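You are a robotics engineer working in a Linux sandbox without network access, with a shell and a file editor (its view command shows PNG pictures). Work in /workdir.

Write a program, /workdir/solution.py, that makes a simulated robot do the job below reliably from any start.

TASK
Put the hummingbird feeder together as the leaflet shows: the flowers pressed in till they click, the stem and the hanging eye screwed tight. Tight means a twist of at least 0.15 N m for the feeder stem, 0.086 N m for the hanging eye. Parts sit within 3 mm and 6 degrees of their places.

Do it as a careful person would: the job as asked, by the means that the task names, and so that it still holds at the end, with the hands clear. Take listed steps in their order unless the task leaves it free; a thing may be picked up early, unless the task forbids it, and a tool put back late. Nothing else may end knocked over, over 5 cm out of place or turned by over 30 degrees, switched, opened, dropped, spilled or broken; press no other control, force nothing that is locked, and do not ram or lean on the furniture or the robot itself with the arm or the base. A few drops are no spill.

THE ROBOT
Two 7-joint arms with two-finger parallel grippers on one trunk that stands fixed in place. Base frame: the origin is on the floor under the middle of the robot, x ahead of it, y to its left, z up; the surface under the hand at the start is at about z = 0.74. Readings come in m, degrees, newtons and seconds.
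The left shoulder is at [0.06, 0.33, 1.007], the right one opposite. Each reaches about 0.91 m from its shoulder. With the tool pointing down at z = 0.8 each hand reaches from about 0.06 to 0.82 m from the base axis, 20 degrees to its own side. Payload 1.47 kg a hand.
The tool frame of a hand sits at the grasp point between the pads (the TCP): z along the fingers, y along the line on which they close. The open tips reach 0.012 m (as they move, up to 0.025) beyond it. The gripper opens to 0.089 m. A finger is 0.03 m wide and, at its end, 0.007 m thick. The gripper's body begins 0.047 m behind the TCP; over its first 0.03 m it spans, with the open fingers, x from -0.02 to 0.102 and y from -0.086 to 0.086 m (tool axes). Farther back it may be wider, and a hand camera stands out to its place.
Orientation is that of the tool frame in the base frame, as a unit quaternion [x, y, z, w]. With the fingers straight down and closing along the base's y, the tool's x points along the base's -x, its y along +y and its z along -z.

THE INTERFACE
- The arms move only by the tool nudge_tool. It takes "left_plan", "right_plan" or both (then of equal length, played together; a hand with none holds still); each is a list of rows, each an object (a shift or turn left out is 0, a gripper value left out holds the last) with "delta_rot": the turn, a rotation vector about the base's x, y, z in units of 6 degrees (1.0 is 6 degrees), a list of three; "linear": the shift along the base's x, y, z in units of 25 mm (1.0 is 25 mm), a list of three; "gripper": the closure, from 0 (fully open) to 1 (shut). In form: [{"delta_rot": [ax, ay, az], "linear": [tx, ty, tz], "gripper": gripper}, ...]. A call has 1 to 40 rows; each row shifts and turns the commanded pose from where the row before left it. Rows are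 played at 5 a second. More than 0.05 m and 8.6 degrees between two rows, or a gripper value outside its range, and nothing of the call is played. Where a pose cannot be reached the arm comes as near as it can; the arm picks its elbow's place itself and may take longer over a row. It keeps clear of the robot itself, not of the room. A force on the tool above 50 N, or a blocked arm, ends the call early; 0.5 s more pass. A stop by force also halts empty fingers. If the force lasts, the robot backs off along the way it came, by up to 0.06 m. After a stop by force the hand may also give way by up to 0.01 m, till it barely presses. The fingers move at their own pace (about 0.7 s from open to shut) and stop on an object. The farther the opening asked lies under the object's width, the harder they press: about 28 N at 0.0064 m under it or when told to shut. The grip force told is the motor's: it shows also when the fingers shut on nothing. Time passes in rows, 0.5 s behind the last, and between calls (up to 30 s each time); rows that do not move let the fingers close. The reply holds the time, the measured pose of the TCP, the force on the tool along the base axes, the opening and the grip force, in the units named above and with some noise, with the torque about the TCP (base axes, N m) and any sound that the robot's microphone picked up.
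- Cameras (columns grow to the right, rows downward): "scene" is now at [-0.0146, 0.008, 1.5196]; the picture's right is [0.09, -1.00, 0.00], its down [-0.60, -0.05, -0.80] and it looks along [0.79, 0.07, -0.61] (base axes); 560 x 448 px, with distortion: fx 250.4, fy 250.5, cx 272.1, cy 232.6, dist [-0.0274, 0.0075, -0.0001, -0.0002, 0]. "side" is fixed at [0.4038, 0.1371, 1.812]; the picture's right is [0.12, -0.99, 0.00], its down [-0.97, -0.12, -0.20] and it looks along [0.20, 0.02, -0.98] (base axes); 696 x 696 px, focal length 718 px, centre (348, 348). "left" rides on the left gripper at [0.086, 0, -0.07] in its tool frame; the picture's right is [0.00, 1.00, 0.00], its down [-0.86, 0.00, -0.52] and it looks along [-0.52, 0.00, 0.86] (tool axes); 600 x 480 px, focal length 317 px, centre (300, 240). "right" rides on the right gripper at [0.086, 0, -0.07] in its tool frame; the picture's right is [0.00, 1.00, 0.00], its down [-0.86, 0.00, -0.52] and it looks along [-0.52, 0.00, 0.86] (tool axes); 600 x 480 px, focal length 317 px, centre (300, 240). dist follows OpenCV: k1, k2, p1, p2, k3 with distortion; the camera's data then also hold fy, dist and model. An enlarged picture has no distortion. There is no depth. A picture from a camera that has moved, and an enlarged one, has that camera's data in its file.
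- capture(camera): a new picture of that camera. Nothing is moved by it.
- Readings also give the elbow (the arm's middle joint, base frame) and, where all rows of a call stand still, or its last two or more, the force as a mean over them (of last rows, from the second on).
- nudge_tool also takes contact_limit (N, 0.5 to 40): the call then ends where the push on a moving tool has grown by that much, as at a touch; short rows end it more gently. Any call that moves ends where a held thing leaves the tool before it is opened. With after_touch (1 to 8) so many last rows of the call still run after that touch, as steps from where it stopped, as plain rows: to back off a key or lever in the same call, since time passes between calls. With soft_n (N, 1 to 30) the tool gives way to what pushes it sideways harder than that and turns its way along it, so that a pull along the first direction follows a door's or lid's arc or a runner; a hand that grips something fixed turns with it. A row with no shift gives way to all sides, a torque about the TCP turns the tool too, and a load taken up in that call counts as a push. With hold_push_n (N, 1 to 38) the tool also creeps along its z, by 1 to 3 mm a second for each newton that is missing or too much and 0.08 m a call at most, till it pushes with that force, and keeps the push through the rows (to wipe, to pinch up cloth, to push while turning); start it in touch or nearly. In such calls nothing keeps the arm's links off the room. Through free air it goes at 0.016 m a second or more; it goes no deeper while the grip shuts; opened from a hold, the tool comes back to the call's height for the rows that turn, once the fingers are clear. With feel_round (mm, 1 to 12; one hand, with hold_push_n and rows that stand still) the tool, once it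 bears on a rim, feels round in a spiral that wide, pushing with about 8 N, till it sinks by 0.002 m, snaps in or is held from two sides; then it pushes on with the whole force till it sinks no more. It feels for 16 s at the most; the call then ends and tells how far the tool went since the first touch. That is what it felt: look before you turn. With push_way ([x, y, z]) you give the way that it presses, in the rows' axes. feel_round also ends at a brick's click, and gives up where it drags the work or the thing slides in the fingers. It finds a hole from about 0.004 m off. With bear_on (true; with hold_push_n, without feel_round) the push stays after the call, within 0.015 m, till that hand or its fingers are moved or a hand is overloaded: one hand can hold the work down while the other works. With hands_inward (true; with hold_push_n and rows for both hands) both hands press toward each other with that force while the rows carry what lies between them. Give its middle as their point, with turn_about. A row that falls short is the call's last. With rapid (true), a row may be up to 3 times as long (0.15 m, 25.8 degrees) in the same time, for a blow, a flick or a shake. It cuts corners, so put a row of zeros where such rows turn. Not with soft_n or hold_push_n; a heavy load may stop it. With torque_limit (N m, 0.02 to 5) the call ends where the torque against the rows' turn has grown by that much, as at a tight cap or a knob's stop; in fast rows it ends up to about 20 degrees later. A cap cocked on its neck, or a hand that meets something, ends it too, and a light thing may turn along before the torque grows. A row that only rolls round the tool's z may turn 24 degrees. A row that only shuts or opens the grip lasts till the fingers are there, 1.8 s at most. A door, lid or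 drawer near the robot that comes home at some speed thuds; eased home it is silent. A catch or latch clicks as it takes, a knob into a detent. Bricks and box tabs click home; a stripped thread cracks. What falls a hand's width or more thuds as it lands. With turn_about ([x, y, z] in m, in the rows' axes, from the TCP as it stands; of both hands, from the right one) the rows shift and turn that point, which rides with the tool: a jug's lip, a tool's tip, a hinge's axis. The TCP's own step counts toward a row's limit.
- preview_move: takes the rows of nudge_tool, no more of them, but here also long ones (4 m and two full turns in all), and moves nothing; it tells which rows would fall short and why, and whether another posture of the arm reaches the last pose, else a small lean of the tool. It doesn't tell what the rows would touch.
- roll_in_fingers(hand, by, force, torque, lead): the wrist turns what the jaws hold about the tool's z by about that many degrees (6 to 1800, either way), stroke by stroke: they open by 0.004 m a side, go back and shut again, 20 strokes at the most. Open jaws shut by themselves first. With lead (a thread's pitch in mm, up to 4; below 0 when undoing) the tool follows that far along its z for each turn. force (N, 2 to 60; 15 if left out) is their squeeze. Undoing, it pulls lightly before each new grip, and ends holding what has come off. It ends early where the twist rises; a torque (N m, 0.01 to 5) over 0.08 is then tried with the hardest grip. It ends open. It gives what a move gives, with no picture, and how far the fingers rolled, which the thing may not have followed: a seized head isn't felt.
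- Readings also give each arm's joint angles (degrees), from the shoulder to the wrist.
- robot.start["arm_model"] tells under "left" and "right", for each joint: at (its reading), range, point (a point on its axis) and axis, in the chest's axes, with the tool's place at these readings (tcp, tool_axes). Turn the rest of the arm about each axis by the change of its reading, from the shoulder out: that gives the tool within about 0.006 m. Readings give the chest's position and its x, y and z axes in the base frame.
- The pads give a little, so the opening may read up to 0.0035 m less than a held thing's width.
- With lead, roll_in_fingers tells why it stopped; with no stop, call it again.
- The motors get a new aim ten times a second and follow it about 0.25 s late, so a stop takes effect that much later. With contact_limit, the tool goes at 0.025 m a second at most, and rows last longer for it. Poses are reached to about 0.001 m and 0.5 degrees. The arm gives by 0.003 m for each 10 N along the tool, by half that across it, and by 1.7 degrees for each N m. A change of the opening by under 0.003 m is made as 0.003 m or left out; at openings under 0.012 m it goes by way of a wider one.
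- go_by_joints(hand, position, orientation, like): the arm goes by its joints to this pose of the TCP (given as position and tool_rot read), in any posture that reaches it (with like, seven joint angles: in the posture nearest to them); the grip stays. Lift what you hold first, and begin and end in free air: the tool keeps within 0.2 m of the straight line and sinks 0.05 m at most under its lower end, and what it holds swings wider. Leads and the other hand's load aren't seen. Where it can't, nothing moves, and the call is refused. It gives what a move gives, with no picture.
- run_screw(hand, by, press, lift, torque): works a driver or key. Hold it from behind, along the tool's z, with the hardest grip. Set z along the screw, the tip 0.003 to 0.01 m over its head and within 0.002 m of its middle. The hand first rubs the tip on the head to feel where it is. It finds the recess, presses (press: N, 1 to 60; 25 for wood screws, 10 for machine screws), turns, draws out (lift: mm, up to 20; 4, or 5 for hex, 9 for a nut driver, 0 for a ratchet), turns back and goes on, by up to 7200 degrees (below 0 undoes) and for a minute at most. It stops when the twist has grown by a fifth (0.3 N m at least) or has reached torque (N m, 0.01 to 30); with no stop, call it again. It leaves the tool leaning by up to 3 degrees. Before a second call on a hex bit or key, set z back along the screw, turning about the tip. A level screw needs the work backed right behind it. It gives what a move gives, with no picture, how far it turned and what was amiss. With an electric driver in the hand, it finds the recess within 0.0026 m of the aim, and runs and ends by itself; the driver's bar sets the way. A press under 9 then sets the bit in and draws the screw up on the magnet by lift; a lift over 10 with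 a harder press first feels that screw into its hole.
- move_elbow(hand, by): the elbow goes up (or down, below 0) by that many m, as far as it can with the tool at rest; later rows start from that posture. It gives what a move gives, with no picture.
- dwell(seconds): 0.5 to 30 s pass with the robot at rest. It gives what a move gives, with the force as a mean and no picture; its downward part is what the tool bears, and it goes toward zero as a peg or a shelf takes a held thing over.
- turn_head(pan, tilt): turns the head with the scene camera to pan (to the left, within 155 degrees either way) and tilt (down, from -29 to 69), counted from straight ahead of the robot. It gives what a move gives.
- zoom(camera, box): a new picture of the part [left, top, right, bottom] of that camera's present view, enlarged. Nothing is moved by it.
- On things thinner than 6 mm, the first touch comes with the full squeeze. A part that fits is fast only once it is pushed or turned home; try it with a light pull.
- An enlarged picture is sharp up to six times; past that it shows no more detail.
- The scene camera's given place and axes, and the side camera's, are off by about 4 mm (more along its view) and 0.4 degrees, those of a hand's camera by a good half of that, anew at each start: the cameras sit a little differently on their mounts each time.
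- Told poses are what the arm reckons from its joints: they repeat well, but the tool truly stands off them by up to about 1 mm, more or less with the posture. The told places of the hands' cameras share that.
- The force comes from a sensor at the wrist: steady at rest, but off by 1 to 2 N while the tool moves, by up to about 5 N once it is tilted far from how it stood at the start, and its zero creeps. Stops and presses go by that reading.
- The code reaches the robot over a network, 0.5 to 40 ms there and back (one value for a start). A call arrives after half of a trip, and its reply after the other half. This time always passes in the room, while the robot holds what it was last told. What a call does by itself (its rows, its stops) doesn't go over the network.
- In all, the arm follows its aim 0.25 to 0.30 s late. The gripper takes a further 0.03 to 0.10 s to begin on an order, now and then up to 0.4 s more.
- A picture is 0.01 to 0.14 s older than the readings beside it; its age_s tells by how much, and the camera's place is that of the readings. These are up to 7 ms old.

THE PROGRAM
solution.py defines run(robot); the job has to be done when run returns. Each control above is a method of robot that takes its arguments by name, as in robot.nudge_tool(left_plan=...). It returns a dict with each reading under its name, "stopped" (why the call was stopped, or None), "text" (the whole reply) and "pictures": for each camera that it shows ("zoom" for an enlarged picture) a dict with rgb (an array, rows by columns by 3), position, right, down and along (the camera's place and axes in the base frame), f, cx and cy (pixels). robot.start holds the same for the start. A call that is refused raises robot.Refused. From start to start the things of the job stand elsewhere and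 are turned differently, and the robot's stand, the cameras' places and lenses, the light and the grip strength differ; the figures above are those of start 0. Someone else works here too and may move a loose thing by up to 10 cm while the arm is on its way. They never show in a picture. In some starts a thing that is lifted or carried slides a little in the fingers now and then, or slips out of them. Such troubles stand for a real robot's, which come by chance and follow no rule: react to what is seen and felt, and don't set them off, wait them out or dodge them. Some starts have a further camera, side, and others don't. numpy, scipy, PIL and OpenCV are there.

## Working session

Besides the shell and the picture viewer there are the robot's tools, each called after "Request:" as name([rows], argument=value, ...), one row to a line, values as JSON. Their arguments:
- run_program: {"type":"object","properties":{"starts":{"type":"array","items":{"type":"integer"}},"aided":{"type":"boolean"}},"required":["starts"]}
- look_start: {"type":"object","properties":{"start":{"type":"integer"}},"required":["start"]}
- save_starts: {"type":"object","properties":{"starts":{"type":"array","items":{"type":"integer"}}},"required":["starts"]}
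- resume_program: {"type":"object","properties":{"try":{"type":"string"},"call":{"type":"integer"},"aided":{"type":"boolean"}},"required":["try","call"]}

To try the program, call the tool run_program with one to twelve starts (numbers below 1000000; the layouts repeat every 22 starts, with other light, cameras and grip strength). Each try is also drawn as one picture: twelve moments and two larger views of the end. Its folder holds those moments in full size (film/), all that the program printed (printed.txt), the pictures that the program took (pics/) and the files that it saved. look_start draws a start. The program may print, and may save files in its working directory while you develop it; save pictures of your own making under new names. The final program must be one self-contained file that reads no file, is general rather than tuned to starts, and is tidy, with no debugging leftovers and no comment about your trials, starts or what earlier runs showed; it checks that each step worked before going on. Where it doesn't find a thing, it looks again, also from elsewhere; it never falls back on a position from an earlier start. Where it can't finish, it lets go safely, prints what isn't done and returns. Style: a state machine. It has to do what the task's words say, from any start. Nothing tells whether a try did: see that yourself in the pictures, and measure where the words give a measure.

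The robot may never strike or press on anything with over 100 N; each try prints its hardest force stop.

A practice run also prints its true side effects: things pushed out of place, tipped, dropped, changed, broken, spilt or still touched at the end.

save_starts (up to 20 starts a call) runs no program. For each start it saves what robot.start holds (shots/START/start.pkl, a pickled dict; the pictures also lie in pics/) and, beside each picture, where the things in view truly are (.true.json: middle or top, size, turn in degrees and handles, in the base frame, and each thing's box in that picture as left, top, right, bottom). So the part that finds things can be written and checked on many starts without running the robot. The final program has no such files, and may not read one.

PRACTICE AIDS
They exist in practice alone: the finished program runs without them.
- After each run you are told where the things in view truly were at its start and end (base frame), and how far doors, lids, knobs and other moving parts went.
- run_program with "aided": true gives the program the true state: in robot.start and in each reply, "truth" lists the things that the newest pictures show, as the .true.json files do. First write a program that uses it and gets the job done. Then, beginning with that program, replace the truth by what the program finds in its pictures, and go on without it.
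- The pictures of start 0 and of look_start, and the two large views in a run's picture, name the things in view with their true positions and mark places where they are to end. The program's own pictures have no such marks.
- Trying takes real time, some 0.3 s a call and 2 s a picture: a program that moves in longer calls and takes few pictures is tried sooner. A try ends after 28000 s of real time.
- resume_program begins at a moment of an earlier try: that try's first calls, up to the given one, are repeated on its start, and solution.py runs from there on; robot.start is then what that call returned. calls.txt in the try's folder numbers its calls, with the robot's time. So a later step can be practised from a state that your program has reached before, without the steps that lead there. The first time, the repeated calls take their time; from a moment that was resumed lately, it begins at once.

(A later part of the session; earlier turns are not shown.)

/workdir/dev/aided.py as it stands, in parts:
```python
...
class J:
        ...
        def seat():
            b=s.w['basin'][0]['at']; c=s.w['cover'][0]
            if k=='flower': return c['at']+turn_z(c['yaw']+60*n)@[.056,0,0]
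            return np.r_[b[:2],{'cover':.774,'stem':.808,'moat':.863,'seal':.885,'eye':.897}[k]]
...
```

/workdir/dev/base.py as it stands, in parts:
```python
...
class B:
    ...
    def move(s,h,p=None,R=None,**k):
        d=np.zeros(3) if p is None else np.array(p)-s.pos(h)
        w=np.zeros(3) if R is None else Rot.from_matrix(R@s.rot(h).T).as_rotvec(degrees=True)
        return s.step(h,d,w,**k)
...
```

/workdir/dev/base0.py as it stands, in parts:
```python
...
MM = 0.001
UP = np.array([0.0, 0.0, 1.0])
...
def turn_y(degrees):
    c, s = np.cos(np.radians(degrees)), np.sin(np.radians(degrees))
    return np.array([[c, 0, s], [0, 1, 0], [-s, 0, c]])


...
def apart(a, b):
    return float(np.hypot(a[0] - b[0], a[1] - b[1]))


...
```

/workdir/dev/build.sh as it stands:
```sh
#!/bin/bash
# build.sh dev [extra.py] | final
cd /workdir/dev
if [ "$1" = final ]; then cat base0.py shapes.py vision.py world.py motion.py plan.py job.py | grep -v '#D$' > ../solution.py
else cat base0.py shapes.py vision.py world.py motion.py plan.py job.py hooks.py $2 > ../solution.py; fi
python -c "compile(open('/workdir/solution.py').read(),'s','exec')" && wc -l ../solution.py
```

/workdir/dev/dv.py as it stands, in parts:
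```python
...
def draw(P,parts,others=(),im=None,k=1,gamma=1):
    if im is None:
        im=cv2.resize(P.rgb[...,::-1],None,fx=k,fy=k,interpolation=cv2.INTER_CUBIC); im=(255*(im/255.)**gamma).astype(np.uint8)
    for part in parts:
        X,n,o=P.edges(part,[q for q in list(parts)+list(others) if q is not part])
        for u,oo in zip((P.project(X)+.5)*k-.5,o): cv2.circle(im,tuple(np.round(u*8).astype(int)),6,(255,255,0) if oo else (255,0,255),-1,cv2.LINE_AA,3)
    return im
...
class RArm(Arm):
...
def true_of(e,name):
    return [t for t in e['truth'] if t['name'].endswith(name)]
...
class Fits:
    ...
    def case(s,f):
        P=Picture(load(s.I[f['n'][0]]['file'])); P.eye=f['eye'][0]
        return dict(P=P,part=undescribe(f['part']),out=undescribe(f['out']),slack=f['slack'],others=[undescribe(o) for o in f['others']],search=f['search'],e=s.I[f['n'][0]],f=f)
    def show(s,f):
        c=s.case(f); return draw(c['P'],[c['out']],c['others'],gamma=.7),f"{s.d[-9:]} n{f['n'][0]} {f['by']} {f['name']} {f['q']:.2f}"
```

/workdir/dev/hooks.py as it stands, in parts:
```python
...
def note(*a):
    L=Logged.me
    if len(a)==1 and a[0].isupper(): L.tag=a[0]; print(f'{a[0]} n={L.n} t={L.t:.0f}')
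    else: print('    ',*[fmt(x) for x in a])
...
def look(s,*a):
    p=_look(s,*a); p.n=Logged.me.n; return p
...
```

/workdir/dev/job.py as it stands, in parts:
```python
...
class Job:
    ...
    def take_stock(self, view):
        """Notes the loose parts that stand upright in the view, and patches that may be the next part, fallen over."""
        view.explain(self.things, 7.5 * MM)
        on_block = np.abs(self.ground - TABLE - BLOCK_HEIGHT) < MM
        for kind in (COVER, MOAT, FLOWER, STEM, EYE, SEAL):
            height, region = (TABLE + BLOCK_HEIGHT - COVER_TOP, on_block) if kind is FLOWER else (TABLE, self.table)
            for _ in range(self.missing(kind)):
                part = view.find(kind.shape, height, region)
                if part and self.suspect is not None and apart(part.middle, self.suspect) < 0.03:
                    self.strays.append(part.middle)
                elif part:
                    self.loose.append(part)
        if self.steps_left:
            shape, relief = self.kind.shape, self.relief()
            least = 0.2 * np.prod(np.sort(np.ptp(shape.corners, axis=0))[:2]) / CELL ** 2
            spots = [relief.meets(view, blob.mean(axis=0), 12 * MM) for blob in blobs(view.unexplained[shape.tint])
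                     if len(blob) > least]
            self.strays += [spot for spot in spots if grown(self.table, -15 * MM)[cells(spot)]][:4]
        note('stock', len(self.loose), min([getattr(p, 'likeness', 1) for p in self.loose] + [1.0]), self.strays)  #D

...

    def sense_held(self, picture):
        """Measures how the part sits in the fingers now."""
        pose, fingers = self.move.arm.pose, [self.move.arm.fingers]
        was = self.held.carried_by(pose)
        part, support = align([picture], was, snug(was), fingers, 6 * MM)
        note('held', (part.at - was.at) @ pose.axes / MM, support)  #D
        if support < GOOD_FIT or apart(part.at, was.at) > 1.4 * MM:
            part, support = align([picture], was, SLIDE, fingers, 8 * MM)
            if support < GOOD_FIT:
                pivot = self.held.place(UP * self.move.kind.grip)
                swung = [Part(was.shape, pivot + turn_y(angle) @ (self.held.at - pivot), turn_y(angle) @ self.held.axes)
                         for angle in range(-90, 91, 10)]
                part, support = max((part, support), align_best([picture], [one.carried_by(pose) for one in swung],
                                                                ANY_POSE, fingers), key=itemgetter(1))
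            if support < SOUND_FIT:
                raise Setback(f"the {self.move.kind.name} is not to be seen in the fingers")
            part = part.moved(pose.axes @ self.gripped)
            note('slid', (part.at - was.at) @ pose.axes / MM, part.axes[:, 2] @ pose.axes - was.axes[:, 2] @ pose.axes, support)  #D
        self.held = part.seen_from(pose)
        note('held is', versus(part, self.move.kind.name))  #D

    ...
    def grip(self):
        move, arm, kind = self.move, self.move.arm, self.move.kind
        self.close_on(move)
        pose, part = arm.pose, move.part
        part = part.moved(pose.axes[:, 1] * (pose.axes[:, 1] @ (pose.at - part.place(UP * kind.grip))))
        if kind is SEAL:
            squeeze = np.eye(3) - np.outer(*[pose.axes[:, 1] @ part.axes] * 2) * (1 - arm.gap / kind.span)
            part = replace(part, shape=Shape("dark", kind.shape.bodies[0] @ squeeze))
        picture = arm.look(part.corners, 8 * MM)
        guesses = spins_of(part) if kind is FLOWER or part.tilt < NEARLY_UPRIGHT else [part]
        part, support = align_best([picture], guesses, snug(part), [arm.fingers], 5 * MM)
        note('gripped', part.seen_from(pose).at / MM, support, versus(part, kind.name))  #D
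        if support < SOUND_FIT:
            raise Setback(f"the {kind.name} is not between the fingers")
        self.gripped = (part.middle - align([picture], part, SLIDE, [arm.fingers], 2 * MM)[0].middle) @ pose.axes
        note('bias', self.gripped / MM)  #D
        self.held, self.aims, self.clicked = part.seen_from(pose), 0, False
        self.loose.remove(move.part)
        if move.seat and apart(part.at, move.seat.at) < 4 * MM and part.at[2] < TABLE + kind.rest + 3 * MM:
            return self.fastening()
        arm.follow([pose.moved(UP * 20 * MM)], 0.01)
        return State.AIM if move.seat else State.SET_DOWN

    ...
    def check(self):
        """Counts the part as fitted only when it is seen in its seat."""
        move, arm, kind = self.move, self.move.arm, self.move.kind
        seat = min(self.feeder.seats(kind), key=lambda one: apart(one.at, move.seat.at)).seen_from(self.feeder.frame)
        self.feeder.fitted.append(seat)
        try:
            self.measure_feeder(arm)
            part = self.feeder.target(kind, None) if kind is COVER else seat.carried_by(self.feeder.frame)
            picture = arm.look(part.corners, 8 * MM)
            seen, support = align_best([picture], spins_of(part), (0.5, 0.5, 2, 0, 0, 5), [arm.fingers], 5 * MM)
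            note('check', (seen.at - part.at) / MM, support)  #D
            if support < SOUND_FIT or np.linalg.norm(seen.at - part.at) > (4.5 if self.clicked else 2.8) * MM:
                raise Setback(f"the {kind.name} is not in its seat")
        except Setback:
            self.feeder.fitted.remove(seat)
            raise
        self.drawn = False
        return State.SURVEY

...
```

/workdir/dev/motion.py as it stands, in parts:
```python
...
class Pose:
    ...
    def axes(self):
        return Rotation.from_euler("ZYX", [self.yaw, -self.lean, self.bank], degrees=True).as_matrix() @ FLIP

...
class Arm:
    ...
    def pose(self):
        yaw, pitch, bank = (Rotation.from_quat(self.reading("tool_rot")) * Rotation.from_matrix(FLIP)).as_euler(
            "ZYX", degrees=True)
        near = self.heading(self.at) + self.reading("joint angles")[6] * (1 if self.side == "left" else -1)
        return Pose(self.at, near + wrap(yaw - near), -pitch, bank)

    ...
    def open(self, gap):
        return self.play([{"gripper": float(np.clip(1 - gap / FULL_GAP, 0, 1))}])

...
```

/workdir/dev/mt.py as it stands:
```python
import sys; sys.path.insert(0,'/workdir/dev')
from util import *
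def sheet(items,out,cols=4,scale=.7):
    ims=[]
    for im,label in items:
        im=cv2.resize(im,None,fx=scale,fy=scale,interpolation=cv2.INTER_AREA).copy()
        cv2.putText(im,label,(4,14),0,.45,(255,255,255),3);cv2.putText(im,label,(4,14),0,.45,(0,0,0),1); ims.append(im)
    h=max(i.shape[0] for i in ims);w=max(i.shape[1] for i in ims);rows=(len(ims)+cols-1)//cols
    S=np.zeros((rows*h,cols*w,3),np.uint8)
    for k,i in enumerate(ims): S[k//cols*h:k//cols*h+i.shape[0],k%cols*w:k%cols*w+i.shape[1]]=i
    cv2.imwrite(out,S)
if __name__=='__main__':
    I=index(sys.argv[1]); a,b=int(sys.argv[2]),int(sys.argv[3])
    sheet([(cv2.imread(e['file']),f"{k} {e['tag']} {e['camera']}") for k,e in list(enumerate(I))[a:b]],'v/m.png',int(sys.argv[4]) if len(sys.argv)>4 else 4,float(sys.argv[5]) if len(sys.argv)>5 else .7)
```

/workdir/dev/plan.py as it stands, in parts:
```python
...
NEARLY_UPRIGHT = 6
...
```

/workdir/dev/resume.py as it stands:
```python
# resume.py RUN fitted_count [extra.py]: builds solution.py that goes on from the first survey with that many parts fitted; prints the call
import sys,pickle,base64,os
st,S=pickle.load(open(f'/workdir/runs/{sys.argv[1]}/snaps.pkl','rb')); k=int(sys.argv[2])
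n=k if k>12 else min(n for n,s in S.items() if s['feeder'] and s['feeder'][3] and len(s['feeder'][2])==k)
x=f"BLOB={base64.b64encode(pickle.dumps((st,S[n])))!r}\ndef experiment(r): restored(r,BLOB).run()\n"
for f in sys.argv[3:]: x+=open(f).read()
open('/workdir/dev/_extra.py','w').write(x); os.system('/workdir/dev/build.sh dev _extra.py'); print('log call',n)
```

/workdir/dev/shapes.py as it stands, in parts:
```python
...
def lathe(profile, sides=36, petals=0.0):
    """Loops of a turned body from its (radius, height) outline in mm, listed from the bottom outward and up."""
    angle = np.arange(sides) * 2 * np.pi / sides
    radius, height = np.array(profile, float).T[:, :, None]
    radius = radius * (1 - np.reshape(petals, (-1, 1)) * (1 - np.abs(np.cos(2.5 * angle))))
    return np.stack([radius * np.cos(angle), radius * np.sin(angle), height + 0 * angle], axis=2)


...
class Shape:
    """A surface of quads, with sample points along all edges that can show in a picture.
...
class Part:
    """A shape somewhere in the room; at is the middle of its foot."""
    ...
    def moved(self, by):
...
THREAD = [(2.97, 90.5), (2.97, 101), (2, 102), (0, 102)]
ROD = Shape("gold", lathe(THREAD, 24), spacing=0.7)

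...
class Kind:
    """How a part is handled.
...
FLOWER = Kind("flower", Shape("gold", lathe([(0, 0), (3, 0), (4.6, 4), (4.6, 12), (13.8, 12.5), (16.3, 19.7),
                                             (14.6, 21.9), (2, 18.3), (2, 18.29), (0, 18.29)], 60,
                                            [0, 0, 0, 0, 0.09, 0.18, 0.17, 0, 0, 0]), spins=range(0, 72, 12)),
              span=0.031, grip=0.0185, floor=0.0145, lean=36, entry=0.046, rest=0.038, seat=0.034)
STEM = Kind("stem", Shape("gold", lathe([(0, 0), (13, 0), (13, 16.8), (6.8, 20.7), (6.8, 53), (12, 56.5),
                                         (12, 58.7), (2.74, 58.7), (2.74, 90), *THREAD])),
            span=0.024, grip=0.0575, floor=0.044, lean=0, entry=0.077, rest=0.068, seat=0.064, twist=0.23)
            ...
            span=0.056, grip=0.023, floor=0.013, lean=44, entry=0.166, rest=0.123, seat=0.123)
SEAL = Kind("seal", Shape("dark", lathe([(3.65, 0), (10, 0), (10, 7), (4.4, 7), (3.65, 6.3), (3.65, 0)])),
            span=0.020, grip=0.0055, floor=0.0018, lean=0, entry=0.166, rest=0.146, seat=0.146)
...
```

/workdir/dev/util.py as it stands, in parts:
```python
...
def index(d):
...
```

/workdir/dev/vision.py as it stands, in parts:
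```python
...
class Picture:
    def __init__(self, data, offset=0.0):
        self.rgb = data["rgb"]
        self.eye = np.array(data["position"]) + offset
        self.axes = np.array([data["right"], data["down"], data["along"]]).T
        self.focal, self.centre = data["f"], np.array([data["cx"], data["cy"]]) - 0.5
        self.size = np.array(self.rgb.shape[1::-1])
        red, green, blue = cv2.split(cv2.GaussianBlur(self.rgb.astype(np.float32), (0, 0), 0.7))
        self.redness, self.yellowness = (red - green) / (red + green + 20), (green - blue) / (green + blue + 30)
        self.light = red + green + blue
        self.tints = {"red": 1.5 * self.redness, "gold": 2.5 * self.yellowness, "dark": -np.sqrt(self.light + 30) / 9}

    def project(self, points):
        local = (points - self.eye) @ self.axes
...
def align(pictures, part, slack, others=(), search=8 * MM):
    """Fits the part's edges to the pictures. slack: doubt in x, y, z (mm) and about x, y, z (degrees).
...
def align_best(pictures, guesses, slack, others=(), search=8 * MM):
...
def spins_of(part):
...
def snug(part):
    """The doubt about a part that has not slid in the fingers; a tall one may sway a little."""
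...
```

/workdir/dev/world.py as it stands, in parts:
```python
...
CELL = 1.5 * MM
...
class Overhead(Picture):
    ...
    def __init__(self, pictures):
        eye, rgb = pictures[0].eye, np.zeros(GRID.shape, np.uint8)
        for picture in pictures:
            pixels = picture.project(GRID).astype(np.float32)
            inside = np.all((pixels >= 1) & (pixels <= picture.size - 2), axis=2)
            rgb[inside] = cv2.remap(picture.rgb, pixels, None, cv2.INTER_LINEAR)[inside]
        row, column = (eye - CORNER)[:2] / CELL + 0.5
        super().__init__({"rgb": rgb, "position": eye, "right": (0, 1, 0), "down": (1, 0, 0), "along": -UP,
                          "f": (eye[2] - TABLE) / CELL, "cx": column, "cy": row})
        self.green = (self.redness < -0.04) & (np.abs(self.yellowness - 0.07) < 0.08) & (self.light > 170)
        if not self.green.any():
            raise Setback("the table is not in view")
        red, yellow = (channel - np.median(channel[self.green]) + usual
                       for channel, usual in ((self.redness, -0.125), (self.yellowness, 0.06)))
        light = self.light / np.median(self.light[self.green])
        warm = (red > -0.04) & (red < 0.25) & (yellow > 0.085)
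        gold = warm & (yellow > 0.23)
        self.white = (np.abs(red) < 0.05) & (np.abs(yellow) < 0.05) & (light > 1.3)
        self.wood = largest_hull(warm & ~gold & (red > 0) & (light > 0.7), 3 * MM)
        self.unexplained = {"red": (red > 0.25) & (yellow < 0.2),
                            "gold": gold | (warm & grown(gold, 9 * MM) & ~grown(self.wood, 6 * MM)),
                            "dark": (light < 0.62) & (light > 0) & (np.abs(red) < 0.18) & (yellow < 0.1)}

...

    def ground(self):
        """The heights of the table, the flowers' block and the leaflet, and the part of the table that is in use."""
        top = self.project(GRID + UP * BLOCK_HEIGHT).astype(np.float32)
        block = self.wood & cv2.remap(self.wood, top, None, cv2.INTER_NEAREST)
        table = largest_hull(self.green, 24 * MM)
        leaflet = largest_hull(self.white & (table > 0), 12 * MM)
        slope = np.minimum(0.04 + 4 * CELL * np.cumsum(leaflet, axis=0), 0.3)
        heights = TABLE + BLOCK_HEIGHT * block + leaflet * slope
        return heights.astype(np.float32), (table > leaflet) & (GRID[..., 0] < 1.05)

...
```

```bash
cd /workdir; python - <<'E'
import re
s=open('dev/shapes.py').read()
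s=s.replace("ROD = Shape(\"gold\", lathe(THREAD, 24), spacing=0.7)","ROD = Shape(\"gold\", lathe(THREAD, 24) - [0, 0, 0.9], spacing=0.7)")
open('dev/shapes.py','w').write(s)
s=open('dev/job.py').read()
old=s[s.index("        if kind is SEAL:\n            squeeze"):s.index("        note('gripped'")]
new='''        picture = arm.look(part.corners, 8 * MM)
        guesses = spins_of(part) if kind is FLOWER or part.tilt < NEARLY_UPRIGHT else [part]
        part, support = align_best([picture], self.squeezed(part) or guesses, snug(part), [arm.fingers], 5 * MM)
'''
s=s.replace(old,new)
s=s.replace('''        part, support = align([picture], was, snug(was), fingers, 6 * MM)
        note('held', (part.at - was.at) @ pose.axes / MM, support)  #D
''','''        part, support = align_best([picture], self.squeezed(was) or [was], snug(was), fingers, 6 * MM)
        was = replace(was, shape=part.shape)
        note('held', (part.at - was.at) @ pose.axes / MM, support)  #D
''')
s=s.replace('''    def sense_held(self, picture):''','''    def squeezed(self, part):
        """The ovals that the rubber seal may be between the fingers; other parts keep their shape."""
        across, widths = self.move.arm.pose.axes[:, 1] @ part.axes, self.move.arm.gap + MM * np.arange(3)
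        squeezes = [np.eye(3) - np.outer(across, across) * (1 - width / SEAL.span) for width in widths]
        return [replace(part, shape=Shape("dark", SEAL.shape.bodies[0] @ squeeze))
                for squeeze in squeezes if self.move.kind is SEAL]

    def sense_held(self, picture):''')
s=s.replace("if part and self.suspect is not None and apart(part.middle, self.suspect) < 0.03:\n                    self.strays.append(part.middle)",
"if part and self.suspect is not None and view.overlap(part.middle, self.suspect):\n                    self.strays.append(self.suspect)")
s=s.replace('''            self.feeder.fitted.remove(seat)
            raise''','''            self.feeder.fitted.remove(seat)
            self.suspect = move.seat.middle
            raise''')
open('dev/job.py','w').write(s)
s=open('dev/world.py').read()
s=s.replace('''    def ground(self):''','''    def overlap(self, one, other):
        return apart(self.project(one), self.project(other)) * CELL < 0.03

    def ground(self):''')
open('dev/world.py','w').write(s)
E
cat > dev/t15.py <<'E'
from dv import *
X=Fits('runs/021_start0')
for f in X.F:
    if f['name']=='seal*' and f['slack'][2]==0:
        c=X.case(f); a=RArm(c['e']); out=[]
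        for k in range(4):
            ac=a.pose.axes[:,1]@c['part'].axes; sq=np.eye(3)-np.outer(ac,ac)*(1-(a.gap+k*MM)/.02)
            p,q=align([c['P']],replace(c['part'],shape=Shape('dark',SEAL.shape.bodies[0]@sq)),f['slack'],c['others'],f['search'])
            out.append(f"{q:.2f} {((p.at-c['part'].at)@a.pose.axes/MM)[:2]}")
        print(f['n'],f['by'],a.gap,true_of(c['e'],'seal')[0]['tilt'],'was %.2f'%f['q'],' | '.join(out))
E
python dev/t15.py
```

```text
[19] grip 0.0152 0 was 0.03 0.03 [3.88 0.39] | 0.05 [3.24 0.73] | 0.04 [3.03 0.76] | 0.01 [2.  0.2]
[45] grip 0.0184 0 was 0.78 0.78 [0.04 0.37] | 0.55 [0.01 0.47] | 0.25 [-0.04  0.53] | 0.27 [-0.04  0.76]
[48] sense_held 0.0184 1 was 0.85 0.85 [-0.01 -0.02] | 0.45 [-0.03  0.05] | 0.24 [-0.06  0.22] | 0.19 [-0.14  0.43]
[73] grip 0.018 0 was 0.83 0.83 [ 0.02 -0.62] | 0.52 [-0.03 -0.72] | 0.36 [-0.31 -0.83] | 0.30 [-0.37 -0.88]
[76] sense_held 0.018 1 was 0.84 0.82 [-0.97  0.49] | 0.48 [-1.01  0.44] | 0.27 [-1.03  0.41] | 0.24 [-1.07  0.26]
[142] sense_held 0.0196 26 was 0.53 0.23 [-2.01  0.17] | 0.18 [0.68 0.12] | 0.23 [0.74 0.09] | 0.24 [0.81 0.14]
[203] sense_held 0.0184 18 was 0.30 0.35 [1.57 0.16] | 0.23 [1.73 0.29] | 0.43 [1.82 0.37] | 0.23 [1.8  0.42]
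[230] grip 0.0172 0 was 0.40 0.40 [ 0.51 -0.62] | 0.67 [ 0.53 -0.7 ] | 0.53 [ 0.5  -0.82] | 0.36 [ 0.47 -0.78]
[233] sense_held 0.0172 0 was 0.35 0.36 [-1.21  0.57] | 0.76 [-1.23  0.54] | 0.77 [-1.26  0.54] | 0.37 [-1.3   0.55]
[287] sense_held 0.0184 10 was 0.33 0.42 [-0.08 -0.01] | 0.36 [-0.11 -0.08] | 0.24 [-0.13 -0.02] | 0.19 [-0.05  0.05]
[310] grip 0.018 0 was 0.70 0.70 [ 0.05 -0.69] | 0.51 [-0.04 -0.82] | 0.37 [-0.21 -1.02] | 0.22 [-0.24 -1.41]
[313] sense_held 0.018 0 was 0.82 0.81 [-1.17  0.67] | 0.59 [-1.21  0.66] | 0.32 [-1.25  0.69] | 0.26 [-1.28  0.77]
[366] sense_held 0.0196 3 was 0.28 0.65 [-1.06 -0.  ] | 0.30 [-1.1  -0.11] | 0.22 [-1.1  0. ] | 0.22 [-1.12  0.18]
[450] sense_held 0.0184 67 was 0.33 0.24 [ 0.11 -0.28] | 0.58 [-0.05 -0.17] | 0.15 [0.13 0.06] | 0.14 [0.14 0.16]
[476] grip 0.0176 1 was 0.42 0.42 [-0.05  0.69] | 0.70 [-0.05  0.74] | 0.60 [-0.    0.79] | 0.42 [0.03 0.82]
[479] sense_held 0.0176 1 was 0.41 0.41 [ 0.24 -0.24] | 0.74 [ 0.25 -0.22] | 0.59 [ 0.29 -0.2 ] | 0.32 [ 0.34 -0.17]
[502] grip 0.018 0 was 0.75 0.75 [-0.54 -0.15] | 0.52 [-0.57 -0.25] | 0.34 [-0.61 -0.31] | 0.34 [-0.64 -0.65]
[505] sense_held 0.018 0 was 0.87 0.88 [ 0.01 -0.07] | 0.49 [-0.03 -0.15] | 0.31 [-0.08 -0.08] | 0.25 [-0.11  0.06]
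[563] sense_held 0.02 1 was 0.21 0.82 [-0.01  0.19] | 0.41 [-0.03  0.2 ] | 0.27 [-0.06  0.18] | 0.23 [-0.07  0.44]
[596] grip 0.0184 1 was 0.72 0.72 [-0.43 -0.07] | 0.40 [-0.49 -0.07] | 0.27 [-0.6  -0.02] | 0.18 [-0.63  0.16]
[599] sense_held 0.0184 0 was 0.84 0.84 [0.1  0.06] | 0.44 [0.1  0.08] | 0.28 [0.08 0.18] | 0.24 [0.03 0.32]
[653] sense_held 0.02 1 was 0.26 0.84 [-0.06 -0.31] | 0.39 [-0.08 -0.43] | 0.31 [-0.11 -0.5 ] | 0.32 [-0.14 -0.52]
[720] sense_held 0.02 4 was 0.47 0.37 [-0.3   0.27] | 0.21 [-0.31  0.08] | 0.17 [-0.32  0.3 ] | 0.21 [-0.3 -0.1]
```

```bash
cd /workdir; sed -i 's/self.move.arm.gap + MM \* np.arange(3)/self.move.arm.gap + MM * np.arange(2)/' dev/job.py; python dev/resume.py 020_start0 9
```

```text
1585 ../solution.py
log call 353
```

Request:
resume_program(try="020_start0", call=353, aided=true)

```text
start 0: the program ran to its end; ended at 640 s after 93 calls; force stops 0; side effects: none; picture: runs/022_start0/film.png
truly, at the start (base frame, m): feeder basin middle [0.663, 0.133, 0.778], turned -88.0 degrees; feeder cover middle [0.654, 0.436, 0.755], turned -80.0 degrees; ant moat middle [0.813, -0.096, 0.753], turned -86.0 degrees; moat seal middle [0.705, -0.142, 0.744], turned -108.0 degrees; feeder flower middle [0.565, -0.013, 0.757], turned -83.0 degrees; feeder flower middle [0.573, -0.077, 0.757], turned -83.0 degrees; feeder flower middle [0.58, -0.14, 0.757], turned -83.0 degrees; feeder flower middle [0.629, -0.006, 0.757], turned -83.0 degrees; feeder flower middle [0.636, -0.069, 0.757], turned -83.0 degrees; feeder flower middle [0.644, -0.133, 0.757], turned -83.0 degrees; feeder stem middle [0.804, 0.016, 0.791], turned -55.0 degrees; hanging eye middle [0.814, -0.166, 0.764], turned -123.0 degrees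; flower block middle [0.605, -0.073, 0.749], turned -83.0 degrees
truly, at the end (base frame, m): feeder cover middle [0.661, 0.133, 0.789], turned -160.0 degrees; ant moat middle [0.661, 0.133, 0.876], turned -95.0 degrees; moat seal middle [0.661, 0.132, 0.89], turned 30.0 degrees; feeder flower middle [0.704, 0.097, 0.785], turned -101.0 degrees; feeder flower middle [0.671, 0.188, 0.785], turned -112.0 degrees; feeder flower middle [0.651, 0.078, 0.785], turned -173.0 degrees; feeder flower middle [0.619, 0.169, 0.785], turned 10.0 degrees; feeder flower middle [0.608, 0.114, 0.785], turned -33.0 degrees; feeder flower middle [0.714, 0.152, 0.785], turned -49.0 degrees; feeder stem middle [0.661, 0.132, 0.855], turned -16.0 degrees; hanging eye middle [0.814, -0.166, 0.764], turned -123.0 degrees
```

```bash
cd /workdir; grep -v '^ *$' runs/022_start0/printed.txt | cut -c1-170 | head -150
```

```text
SURVEY n=2 t=490
     stock 2 0.872 ([0.5541 0.1071 0.7860] [0.5676 0.1803 0.7980] [0.6039 0.0467 0.7980])
CHOOSE n=5 t=494
     move seal right <[0.7050 -0.1441 0.7687] y1 l8> <[0.5432 0.0536 0.7687] y38 l8> False
APPROACH n=6 t=494
     look [-3.47 1.34 -0.00] 0.882 vs[-1.2 -0.7 -0.0 tilt 0/0]
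GRIP n=9 t=500
     gap 0.015 [0.000] [0.30 0.50 0.60]
     gripped [1.32 0.56 28.97] 0.065 vs[-47.0 -23.4 -0.0 tilt 0/0]
Setback in GRIP: the seal is not between the fingers
RECOVER n=14 t=505
SURVEY n=17 t=508
     stock 2 0.884 ([0.5558 0.1069 0.7840] [0.5672 0.1798 0.7980] [0.6310 0.0481 0.7680])
LOCATE n=20 t=511
     feeder [0.6622 0.1322 0.7400] 17.0 
     head offset [-0.002 -0.003 0.000]
SURVEY n=23 t=517
     stock 2 0.882 ([0.5581 0.1065 0.7800] [0.5658 0.1782 0.7980] [0.6031 0.0459 0.7980])
CHOOSE n=26 t=522
     move seal right <[0.7538 -0.1228 0.7687] y17 l8> <[0.5432 0.0536 0.7687] y38 l8> False
APPROACH n=27 t=522
     look [-2.62 2.64 -0.00] 0.851 vs[-0.7 0.5 -0.0 tilt 0/0]
GRIP n=30 t=528
     gap 0.018 [9.20] [0.20 0.60 0.60]
     gripped [-1.99 0.11 28.81] 0.733 vs[-0.8 0.2 -0.0 tilt 0/1]
     bias [-0.18 -0.01 0.19]
SET_DOWN n=37 t=535
     held [-0.04 0.11 -0.01] 0.733
     held is vs[-1.3 0.2 0.1 tilt 1/0]
     set down [0.31 0.03 0.20]
SURVEY n=44 t=545
     stock 2 0.761 ([0.5582 0.1060 0.7800] [0.5661 0.1785 0.7980] [0.6034 0.0457 0.7980])
CHOOSE n=47 t=550
     move seal left <[0.5452 0.0533 0.7670] y-135 l0> <[0.6622 0.1322 0.9130] y-18 l0> True
APPROACH n=48 t=550
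     look [1.41 0.87 0.00] 0.861 vs[0.6 -0.8 0.0 tilt 0/0]
GRIP n=51 t=558
     gap 0.018 [12.30] [-0.40 0.30 -0.50]
     gripped [-0.06 -0.63 27.60] 0.789 vs[0.2 -1.2 -0.0 tilt 0/1]
     bias [-1.78 0.07 1.95]
AIM n=63 t=569
     held [-1.14 0.68 -0.00] 0.833
     held is vs[-0.5 0.4 -0.6 tilt 0/1]
     target [-0.93 -0.00 0.00] 0.911
INSERT n=65 t=575
     down [0.000 0.000 0.000] -0.697 [-0.20 0.20 0.30] True None
RELEASE n=71 t=583
CHECK n=74 t=586
     feeder [0.6621 0.1325 0.7400] 23.0 
     check [-0.61 -0.28 3.36] 0.167
Setback in CHECK: the seal is not in its seat
RECOVER n=76 t=586
SURVEY n=79 t=589
     stock 1 0.884 ([0.6612 0.1322 0.8895] [0.5581 0.1062 0.7800] [0.5666 0.1795 0.7980] [0.6030 0.0460 0.7980])
LOCATE n=82 t=594
     feeder [0.6622 0.1320 0.7400] 15.8 
     head offset [-0.002 -0.003 0.000]
SURVEY n=85 t=600
     stock 1 0.884 ([0.6612 0.1322 0.8895] [0.5568 0.1069 0.7820] [0.5669 0.1796 0.7980] [0.6037 0.0460 0.7980])
CHOOSE n=88 t=604
STUDY n=88 t=604
     study [0.6612 0.1322 0.8895] 0.525 ([0.6613 0.1308 0.8941] 178.7 89.3 vs[0.3 -1.1 0.9 tilt 179/0])
CHOOSE n=92 t=610
DRAW n=92 t=610
     draw [0.000 0.000 0.000]
CHOOSE n=92 t=610
DRAW n=92 t=610
     draw [0.000 0.000 0.000]
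CHOOSE n=92 t=610
DRAW n=92 t=610
     draw [0.000 0.000 0.000]
CHOOSE n=92 t=610
DRAW n=92 t=610
     draw [0.000 0.000 0.000]
CHOOSE n=92 t=610
DRAW n=92 t=610
     draw [0.000 0.000 0.000]
CHOOSE n=92 t=610
DRAW n=92 t=610
     draw [0.000 0.000 0.000]
CHOOSE n=92 t=610
DRAW n=92 t=610
     draw [0.000 0.000 0.000]
CHOOSE n=92 t=610
DRAW n=92 t=610
     draw [0.000 0.000 0.000]
CHOOSE n=92 t=610
DRAW n=92 t=610
     draw [0.000 0.000 0.000]
CHOOSE n=92 t=610
DRAW n=92 t=610
     draw [0.000 0.000 0.000]
CHOOSE n=92 t=610
DRAW n=92 t=610
     draw [0.000 0.000 0.000]
CHOOSE n=92 t=610
DRAW n=92 t=610
     draw [0.000 0.000 0.000]
CHOOSE n=92 t=610
DRAW n=92 t=610
     draw [0.000 0.000 0.000]
CHOOSE n=92 t=610
DRAW n=92 t=610
     draw [0.000 0.000 0.000]
CHOOSE n=92 t=610
DRAW n=92 t=610
     draw [0.000 0.000 0.000]
CHOOSE n=92 t=610
DRAW n=92 t=610
     draw [0.000 0.000 0.000]
CHOOSE n=92 t=610
DRAW n=92 t=610
     draw [0.000 0.000 0.000]
CHOOSE n=92 t=610
DRAW n=92 t=610
     draw [0.000 0.000 0.000]
CHOOSE n=92 t=610
DRAW n=92 t=610
     draw [0.000 0.000 0.000]
CHOOSE n=92 t=610
DRAW n=92 t=610
     draw [0.000 0.000 0.000]
CHOOSE n=92 t=610
DRAW n=92 t=610
     draw [0.000 0.000 0.000]
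CHOOSE n=92 t=610
DRAW n=92 t=610
     draw [0.000 0.000 0.000]
CHOOSE n=92 t=610
DRAW n=92 t=610
     draw [0.000 0.000 0.000]
CHOOSE n=92 t=610
DRAW n=92 t=610
     draw [0.000 0.000 0.000]
CHOOSE n=92 t=610
DRAW n=92 t=610
     draw [0.000 0.000 0.000]
CHOOSE n=92 t=610
DRAW n=92 t=610
     draw [0.000 0.000 0.000]
CHOOSE n=92 t=610
DRAW n=92 t=610
     draw [0.000 0.000 0.000]
CHOOSE n=92 t=610
DRAW n=92 t=610
     draw [0.000 0.000 0.000]
CHOOSE n=92 t=610
DRAW n=92 t=610
     draw [0.000 0.000 0.000]
CHOOSE n=92 t=610
```

```bash
cd /workdir; cat > dev/t15.py <<'E'
from dv import *
X=Fits('runs/022_start0'); out=[]
for f in X.F:
    if f['n'][0]==76:
        c=X.case(f); out.append((draw(c['P'],[c['part']],c['others'],gamma=.6),'start')); out.append(X.show(f))
for n in X.I:
    if X.I[n]['tag']=='STUDY': out.append(((255*(cv2.imread(X.I[n]['file'])/255.)**.6).astype(np.uint8),str(n)))
sheet(out,'v/m.png',2,1)
E
python dev/t15.py
```

```text
(no output)
```

View /workdir/v/m.png

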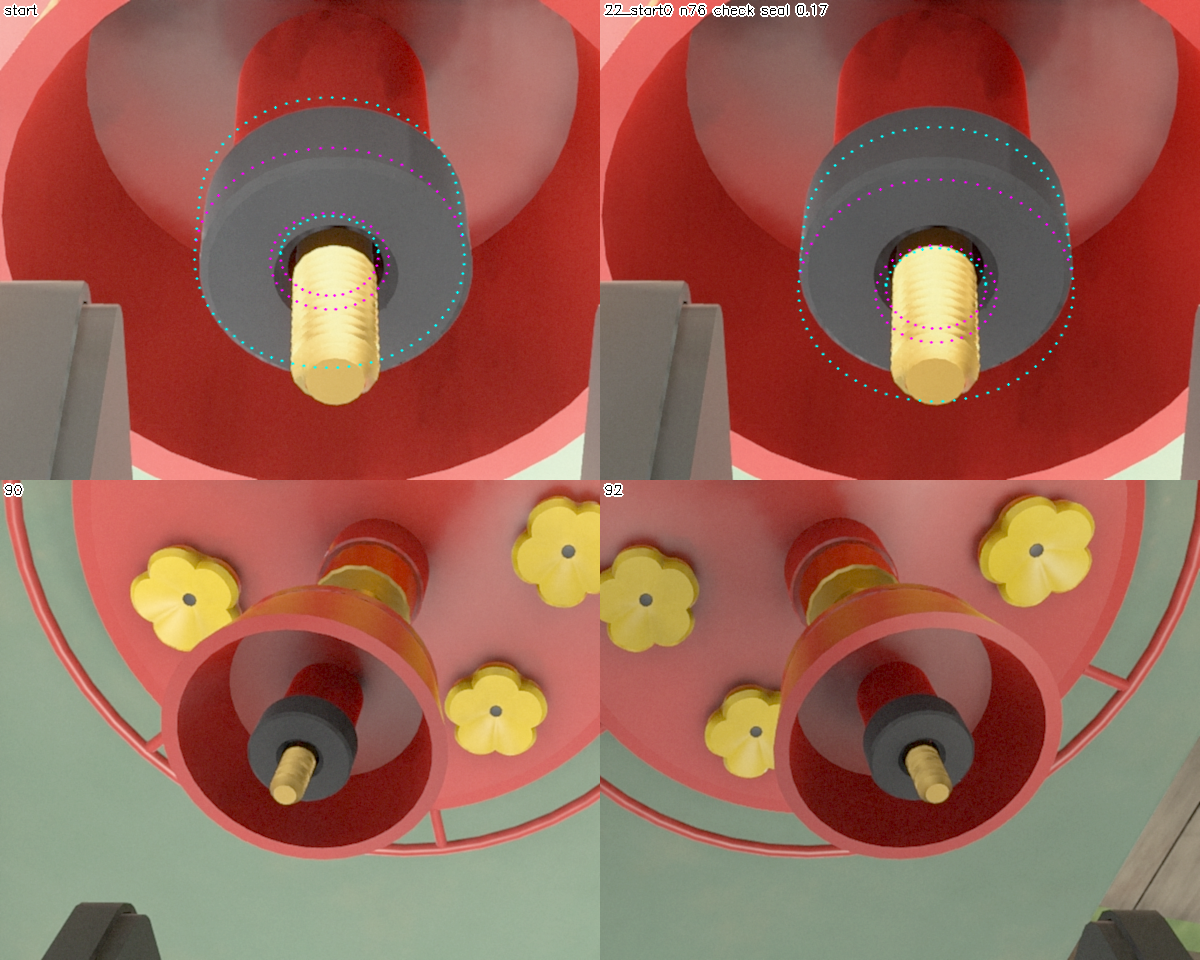

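```bash
cd /workdir; python - <<'E'
s=open('dev/vision.py').read()
s=s.replace('''        self.tints = {"red": 1.5 * self.redness, "gold": 2.5 * self.yellowness, "dark": -np.sqrt(self.light + 30) / 9}
''','''        self.tints = {"red": 1.5 * self.redness, "gold": 2.5 * self.yellowness, "dark": -np.sqrt(self.light + 30) / 9}
        self.tints["rubber"] = self.tints["dark"] - np.maximum(self.tints["red"], 0)
''')
open('dev/vision.py','w').write(s)
s=open('dev/shapes.py').read()
s=s.replace('Kind("seal", Shape("dark"','Kind("seal", Shape("rubber"')
open('dev/shapes.py','w').write(s)
s=open('dev/world.py').read()
s=s.replace('"dark": (light < 0.62)','"rubber": (light < 0.62)')
open('dev/world.py','w').write(s)
E
cat > dev/t15.py <<'E'
from dv import *
for r in ('020_start0','020_start6','021_start0','022_start0'):
  X=Fits('runs/'+r)
  for f in X.F:
    if f['name']=='seal' or (f['name']=='seal*' and f['slack'][2]==0 and r>'021'):
        c=X.case(f); sh=c['part'].shape; sh.tint='rubber'
        oth=c['others']+([Part(STEM.shape,c['part'].at-UP*(SEAL.seat-STEM.seat))] if f['by']=='check' else [])
        p,q=align([c['P']],c['part'],f['slack'],oth,f['search'])
        print(r,f['n'],f['by'],'was %.2f now %.2f'%(f['q'],q),(p.at-c['out'].at)/MM,(p.at-c['part'].at)/MM)
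    if f['by'] in('approach',) and f['name'] in('ant moat','flower'):
        c=X.case(f); p=c['out']; fl=Part(p.shape,p.at+UP*p.shape.height,p.axes@turn_y(180))
        if f['name']=='flower': fl=fl.moved(UP*.012)
        print(r,f['n'],f['name'],'%.2f'%f['q'],'flipped %.2f'%align_best([c['P']],spins_of(fl),f['slack'],c['others'],f['search'])[1])
E
python dev/t15.py; cat dev/t14.py; python dev/t14.py runs/019* runs/020* runs/021*
```

```text
020_start0 [48] flower 0.84 flipped 0.30
020_start0 [77] flower 0.83 flipped 0.36
020_start0 [107] flower 0.86 flipped 0.32
020_start0 [140] flower 0.85 flipped 0.39
020_start0 [166] flower 0.84 flipped 0.43
020_start0 [190] flower 0.86 flipped 0.37
020_start0 [331] ant moat 0.80 flipped 0.14
020_start0 [360] approach was 0.80 now 0.85 [-0.02  0.01  0.  ] [-2.86  1.58 -0.  ]
020_start0 [382] approach was 0.80 now 0.83 [-0.01 -0.01  0.  ] [-4.09  1.62  0.  ]
020_start0 [405] approach was 0.88 now 0.93 [0.05 0.07 0.  ] [-0.44  1.15  0.  ]
020_start0 [430] check was 0.12 now 0.88 [ 1.37  0.19 -1.28] [-0.08  0.12  1.13]
020_start0 [446] approach was 0.00 now 0.00 [-0.06  0.12 -0.  ] [ -1.54 -10.54  -0.  ]
020_start0 [559] approach was 0.00 now 0.00 [-0.02 -0.06 -0.  ] [ -0.51 -10.52  -0.  ]
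020_start0 [621] approach was 0.00 now 0.00 [ 0.08  0.03 -0.  ] [ 1.17 -3.85 -0.  ]
020_start6 [43] flower 0.83 flipped 0.26
020_start6 [78] flower 0.90 flipped 0.34
020_start6 [110] flower 0.89 flipped 0.31
020_start6 [137] flower 0.86 flipped 0.34
020_start6 [174] flower 0.90 flipped 0.34
020_start6 [201] flower 0.85 flipped 0.33
020_start6 [339] ant moat 0.85 flipped 0.17
020_start6 [342] ant moat 0.92 flipped 0.16
020_start6 [362] approach was 0.80 now 0.84 [-0.01  0.01  0.  ] [ 4.22 -6.73  0.  ]
020_start6 [365] approach was 0.81 now 0.87 [-0.02 -0.    0.  ] [0.32 0.   0.  ]
020_start6 [384] approach was 0.81 now 0.84 [-0.01  0.01  0.  ] [ 5.67 -6.38 -0.  ]
020_start6 [387] approach was 0.81 now 0.84 [-0.01 -0.    0.  ] [-0.11 -0.36  0.  ]
020_start6 [410] approach was 0.81 now 0.87 [-0.01  0.01  0.  ] [ 5.63 -5.71 -0.  ]
020_start6 [413] approach was 0.83 now 0.87 [-0.02 -0.    0.  ] [ 0.12 -0.1   0.  ]
020_start6 [433] approach was 0.81 now 0.86 [-0.01  0.01  0.  ] [ 3.57 -6.76  0.  ]
020_start6 [436] approach was 0.81 now 0.87 [-0.01 -0.    0.  ] [ 0.07 -0.14  0.  ]
020_start6 [463] approach was 0.83 now 0.88 [-0.01  0.01  0.  ] [ 5.56 -4.73  0.  ]
020_start6 [466] approach was 0.80 now 0.85 [-0.01  0.    0.  ] [-0.02 -0.3   0.  ]
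021_start0 [9] approach was 0.85 now 0.86 [ 0. -0.  0.] [-3.07  2.25 -0.  ]
021_start0 [19] grip was 0.03 now 0.03 [ 0. -0.  0.] [ 3.92 -0.34  0.  ]
021_start0 [35] approach was 0.82 now 0.82 [-0.  0.  0.] [-3.34  2.52 -0.  ]
021_start0 [45] grip was 0.78 now 0.77 [ 0. -0. -0.] [ 0.14 -0.34  0.  ]
021_start0 [48] sense_held was 0.85 now 0.84 [ 0. -0.  0.] [-0.02  0.01  0.  ]
021_start0 [60] approach was 0.84 now 0.84 [-0. -0.  0.] [0.86 0.69 0.  ]
021_start0 [73] grip was 0.83 now 0.83 [-0. -0. -0.] [ 0.42 -0.45 -0.  ]
021_start0 [76] sense_held was 0.84 now 0.84 [-0.01  0.   -0.  ] [-1.09 -0.16 -0.  ]
021_start0 [142] sense_held was 0.53 now 0.63 [-0.01  0.   -0.  ] [-1.87  0.43  0.  ]
021_start0 [203] sense_held was 0.30 now 0.38 [-0.6   0.77 -0.  ] [ 5.11 -1.68 -0.  ]
021_start0 [221] approach was 0.83 now 0.83 [ 0. -0.  0.] [0.33 1.76 0.  ]
021_start0 [230] grip was 0.40 now 0.40 [-0.  0. -0.] [ 0.09 -0.8   0.  ]
021_start0 [233] sense_held was 0.35 now 0.34 [-0.  0.  0.] [-1.33 -0.15  0.  ]
021_start0 [287] sense_held was 0.33 now 0.34 [ 0.07 -0.02 -0.  ] [ 0.08 -0.01 -0.  ]
021_start0 [307] approach was 0.75 now 0.75 [0. 0. 0.] [-0.8  -0.05  0.  ]
021_start0 [310] grip was 0.70 now 0.69 [-0. -0.  0.] [ 0.31 -0.62  0.  ]
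021_start0 [313] sense_held was 0.82 now 0.86 [-0.01  0.   -0.  ] [-1.33 -0.27 -0.  ]
021_start0 [366] sense_held was 0.28 now 0.30 [ 0.01  0.   -0.  ] [-0.93  0.32 -0.  ]
021_start0 [450] sense_held was 0.33 now 0.41 [-2.12  0.59 -0.  ] [-0.65  0.33 -0.  ]
021_start0 [468] approach was 0.95 now 0.91 [0. 0. 0.] [-1.27 -0.88 -0.  ]
021_start0 [476] grip was 0.42 now 0.42 [0. 0. 0.] [ 0.35 -0.59 -0.  ]
021_start0 [479] sense_held was 0.41 now 0.40 [ 0. -0. -0.] [ 0.32  0.38 -0.  ]
021_start0 [491] approach was 0.84 now 0.84 [-0. -0.  0.] [-0.38  0.32  0.  ]
021_start0 [502] grip was 0.75 now 0.74 [ 0. -0.  0.] [-0.51  0.22  0.  ]
021_start0 [505] sense_held was 0.87 now 0.91 [-0.  0.  0.] [0.03 0.07 0.  ]
021_start0 [563] sense_held was 0.21 now 0.23 [0.01 0.   0.  ] [-0.04 -0.09  0.  ]
021_start0 [583] approach was 0.80 now 0.81 [-0. -0.  0.] [1.86 0.16 0.  ]
021_start0 [596] grip was 0.72 now 0.73 [0. 0. 0.] [-0.41  0.13  0.  ]
021_start0 [599] sense_held was 0.84 now 0.85 [-0.01  0.   -0.  ] [ 0.07 -0.09 -0.  ]
021_start0 [653] sense_held was 0.26 now 0.27 [-0.01  0.01 -0.  ] [0.04 0.31 0.  ]
021_start0 [720] sense_held was 0.47 now 0.47 [-0.01  0.01  0.  ] [-0.36 -0.15  0.  ]
022_start0 [9] approach was 0.88 now 0.88 [0. 0. 0.] [-3.47  1.34 -0.  ]
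022_start0 [14] grip was 0.06 now 0.06 [0. 0. 0.] [ 3.16 -0.52  0.  ]
022_start0 [30] approach was 0.85 now 0.85 [ 0. -0.  0.] [-2.62  2.64 -0.  ]
022_start0 [36] grip was 0.73 now 0.72 [0. 0. 0.] [-0.14 -0.2   0.  ]
022_start0 [39] sense_held was 0.73 now 0.74 [ 0. -0. -0.] [ 0.03 -0.12 -0.  ]
022_start0 [51] approach was 0.86 now 0.88 [-0. -0.  0.] [1.4  0.87 0.  ]
022_start0 [62] grip was 0.79 now 0.79 [ 0. -0. -0.] [ 0.51 -0.36 -0.  ]
022_start0 [65] sense_held was 0.83 now 0.82 [-0.01  0.    0.  ] [-1.3  -0.29  0.  ]
022_start0 [76] check was 0.17 now 0.86 [ 0.36 -0.15 -2.19] [-0.25 -0.43  1.17]
from dv import *
import collections,time
R=collections.defaultdict(list); t0=time.time()
for d in sys.argv[1:]:
    X=Fits(d)
    for f in X.F:
        c=X.case(f); p,q=align([c['P']],c['part'],c['slack'],c['others'],c['search'])
        qs=[align([c['P']],c['part'].moved(s),c['slack'],c['others'],c['search'])[1] for s in ([.022,0,0],[0,-.022,0])]
        R[f['by'],f['name'],f['slack'][2]>0].append((f['q'],q,max(qs),np.linalg.norm(p.middle-c['out'].middle)/MM))
for k,v in sorted(R.items()):
    v=np.array(v); print(k,len(v),'old min/med',v[:,0].min().round(2),np.median(v[:,0]).round(2),'new',v[:,1].min().round(2),np.median(v[:,1]).round(2),'wrong max',v[:,2].max().round(2),'moved',v[:,3].max().round(2))
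print(time.time()-t0)
('aim', 'HOLE', False) 23 old min/med 0.91 0.96 new 0.51 0.96 wrong max 0.28 moved 0.31
('aim', 'POST', False) 2 old min/med 0.59 0.65 new 0.59 0.65 wrong max 0.02 moved 0.0
('aim', 'ROD', False) 15 old min/med 0.0 0.88 new 0.0 0.93 wrong max 0.36 moved 0.64
('aim', 'stem', False) 2 old min/med 0.54 0.62 new 0.54 0.62 wrong max 0.22 moved 0.0
('approach', 'ant moat', False) 3 old min/med 0.8 0.85 new 0.82 0.91 wrong max 0.08 moved 0.01
('approach', 'cover', False) 4 old min/med 0.79 0.8 new 0.79 0.8 wrong max 0.79 moved 0.0
('approach', 'flower', False) 24 old min/med 0.8 0.86 new 0.84 0.9 wrong max 0.2 moved 0.02
('approach', 'seal', False) 24 old min/med 0.0 0.81 new 0.0 0.84 wrong max 0.75 moved 0.13
('approach', 'stem', False) 9 old min/med 0.41 0.51 new 0.66 0.71 wrong max 0.19 moved 0.1
('calibrate', 'fingers', True) 6 old min/med 0.41 0.51 new 0.41 0.51 wrong max 0.15 moved 0.01
('check', 'POST', True) 4 old min/med 0.91 0.94 new 0.92 0.94 wrong max 0.31 moved 0.07
('check', 'ant moat', True) 2 old min/med 0.53 0.61 new 0.63 0.69 wrong max 0.06 moved 0.02
('check', 'flower', True) 23 old min/med 0.7 0.76 new 0.74 0.8 wrong max 0.19 moved 0.06
('check', 'seal', True) 1 old min/med 0.12 0.12 new 0.89 0.89 wrong max 0.13 moved 1.87
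('check', 'stem', True) 2 old min/med 0.62 0.62 new 0.68 0.7 wrong max 0.14 moved 0.03
('grip', 'ant moat', False) 2 old min/med 0.77 0.8 new 0.78 0.81 wrong max 0.16 moved 0.01
('grip', 'ant moat', True) 2 old min/med 0.72 0.78 new 0.79 0.82 wrong max 0.09 moved 0.03
('grip', 'cover', False) 4 old min/med 0.68 0.7 new 0.68 0.7 wrong max 0.14 moved 0.0
('grip', 'cover', True) 4 old min/med 0.68 0.71 new 0.68 0.71 wrong max 0.14 moved 0.0
('grip', 'flower', False) 24 old min/med 0.67 0.77 new 0.72 0.83 wrong max 0.38 moved 0.03
('grip', 'flower', True) 24 old min/med 0.7 0.77 new 0.72 0.83 wrong max 0.39 moved 0.47
('grip', 'seal*', False) 16 old min/med 0.02 0.41 new 0.02 0.41 wrong max 0.38 moved 0.09
('grip', 'seal*', True) 9 old min/med 0.43 0.74 new 0.43 0.78 wrong max 0.24 moved 0.42
('grip', 'stem', False) 8 old min/med 0.32 0.48 new 0.28 0.57 wrong max 0.26 moved 0.11
('grip', 'stem', True) 4 old min/med 0.56 0.66 new 0.58 0.69 wrong max 0.23 moved 0.1
('measure_cover', 'cover', False) 114 old min/med 0.67 0.82 new 0.67 0.82 wrong max 0.98 moved 0.0
('measure_feeder', 'CONE', False) 4 old min/med 0.9 0.91 new 0.91 0.92 wrong max 0.92 moved 0.02
('measure_feeder', 'POST', False) 4 old min/med 0.97 0.98 new 0.98 1.0 wrong max 0.06 moved 0.11
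('sense_held', 'ant moat', False) 2 old min/med 0.58 0.72 new 0.58 0.72 wrong max 0.11 moved 0.0
('sense_held', 'cover', False) 4 old min/med 0.54 0.59 new 0.54 0.59 wrong max 0.12 moved 0.0
('sense_held', 'flower', False) 23 old min/med 0.15 0.78 new 0.15 0.8 wrong max 0.31 moved 0.1
('sense_held', 'flower', True) 8 old min/med 0.61 0.78 new 0.63 0.78 wrong max 0.29 moved 0.11
('sense_held', 'seal*', False) 18 old min/med 0.07 0.44 new 0.07 0.44 wrong max 0.4 moved 0.03
('sense_held', 'seal*', True) 17 old min/med 0.2 0.46 new 0.2 0.46 wrong max 0.28 moved 0.17
('sense_held', 'stem', False) 4 old min/med 0.61 0.71 new 0.6 0.72 wrong max 0.31 moved 0.02
('sense_held', 'stem', True) 1 old min/med 0.76 0.76 new 0.76 0.76 wrong max 0.31 moved 0.0
50.09915280342102
```

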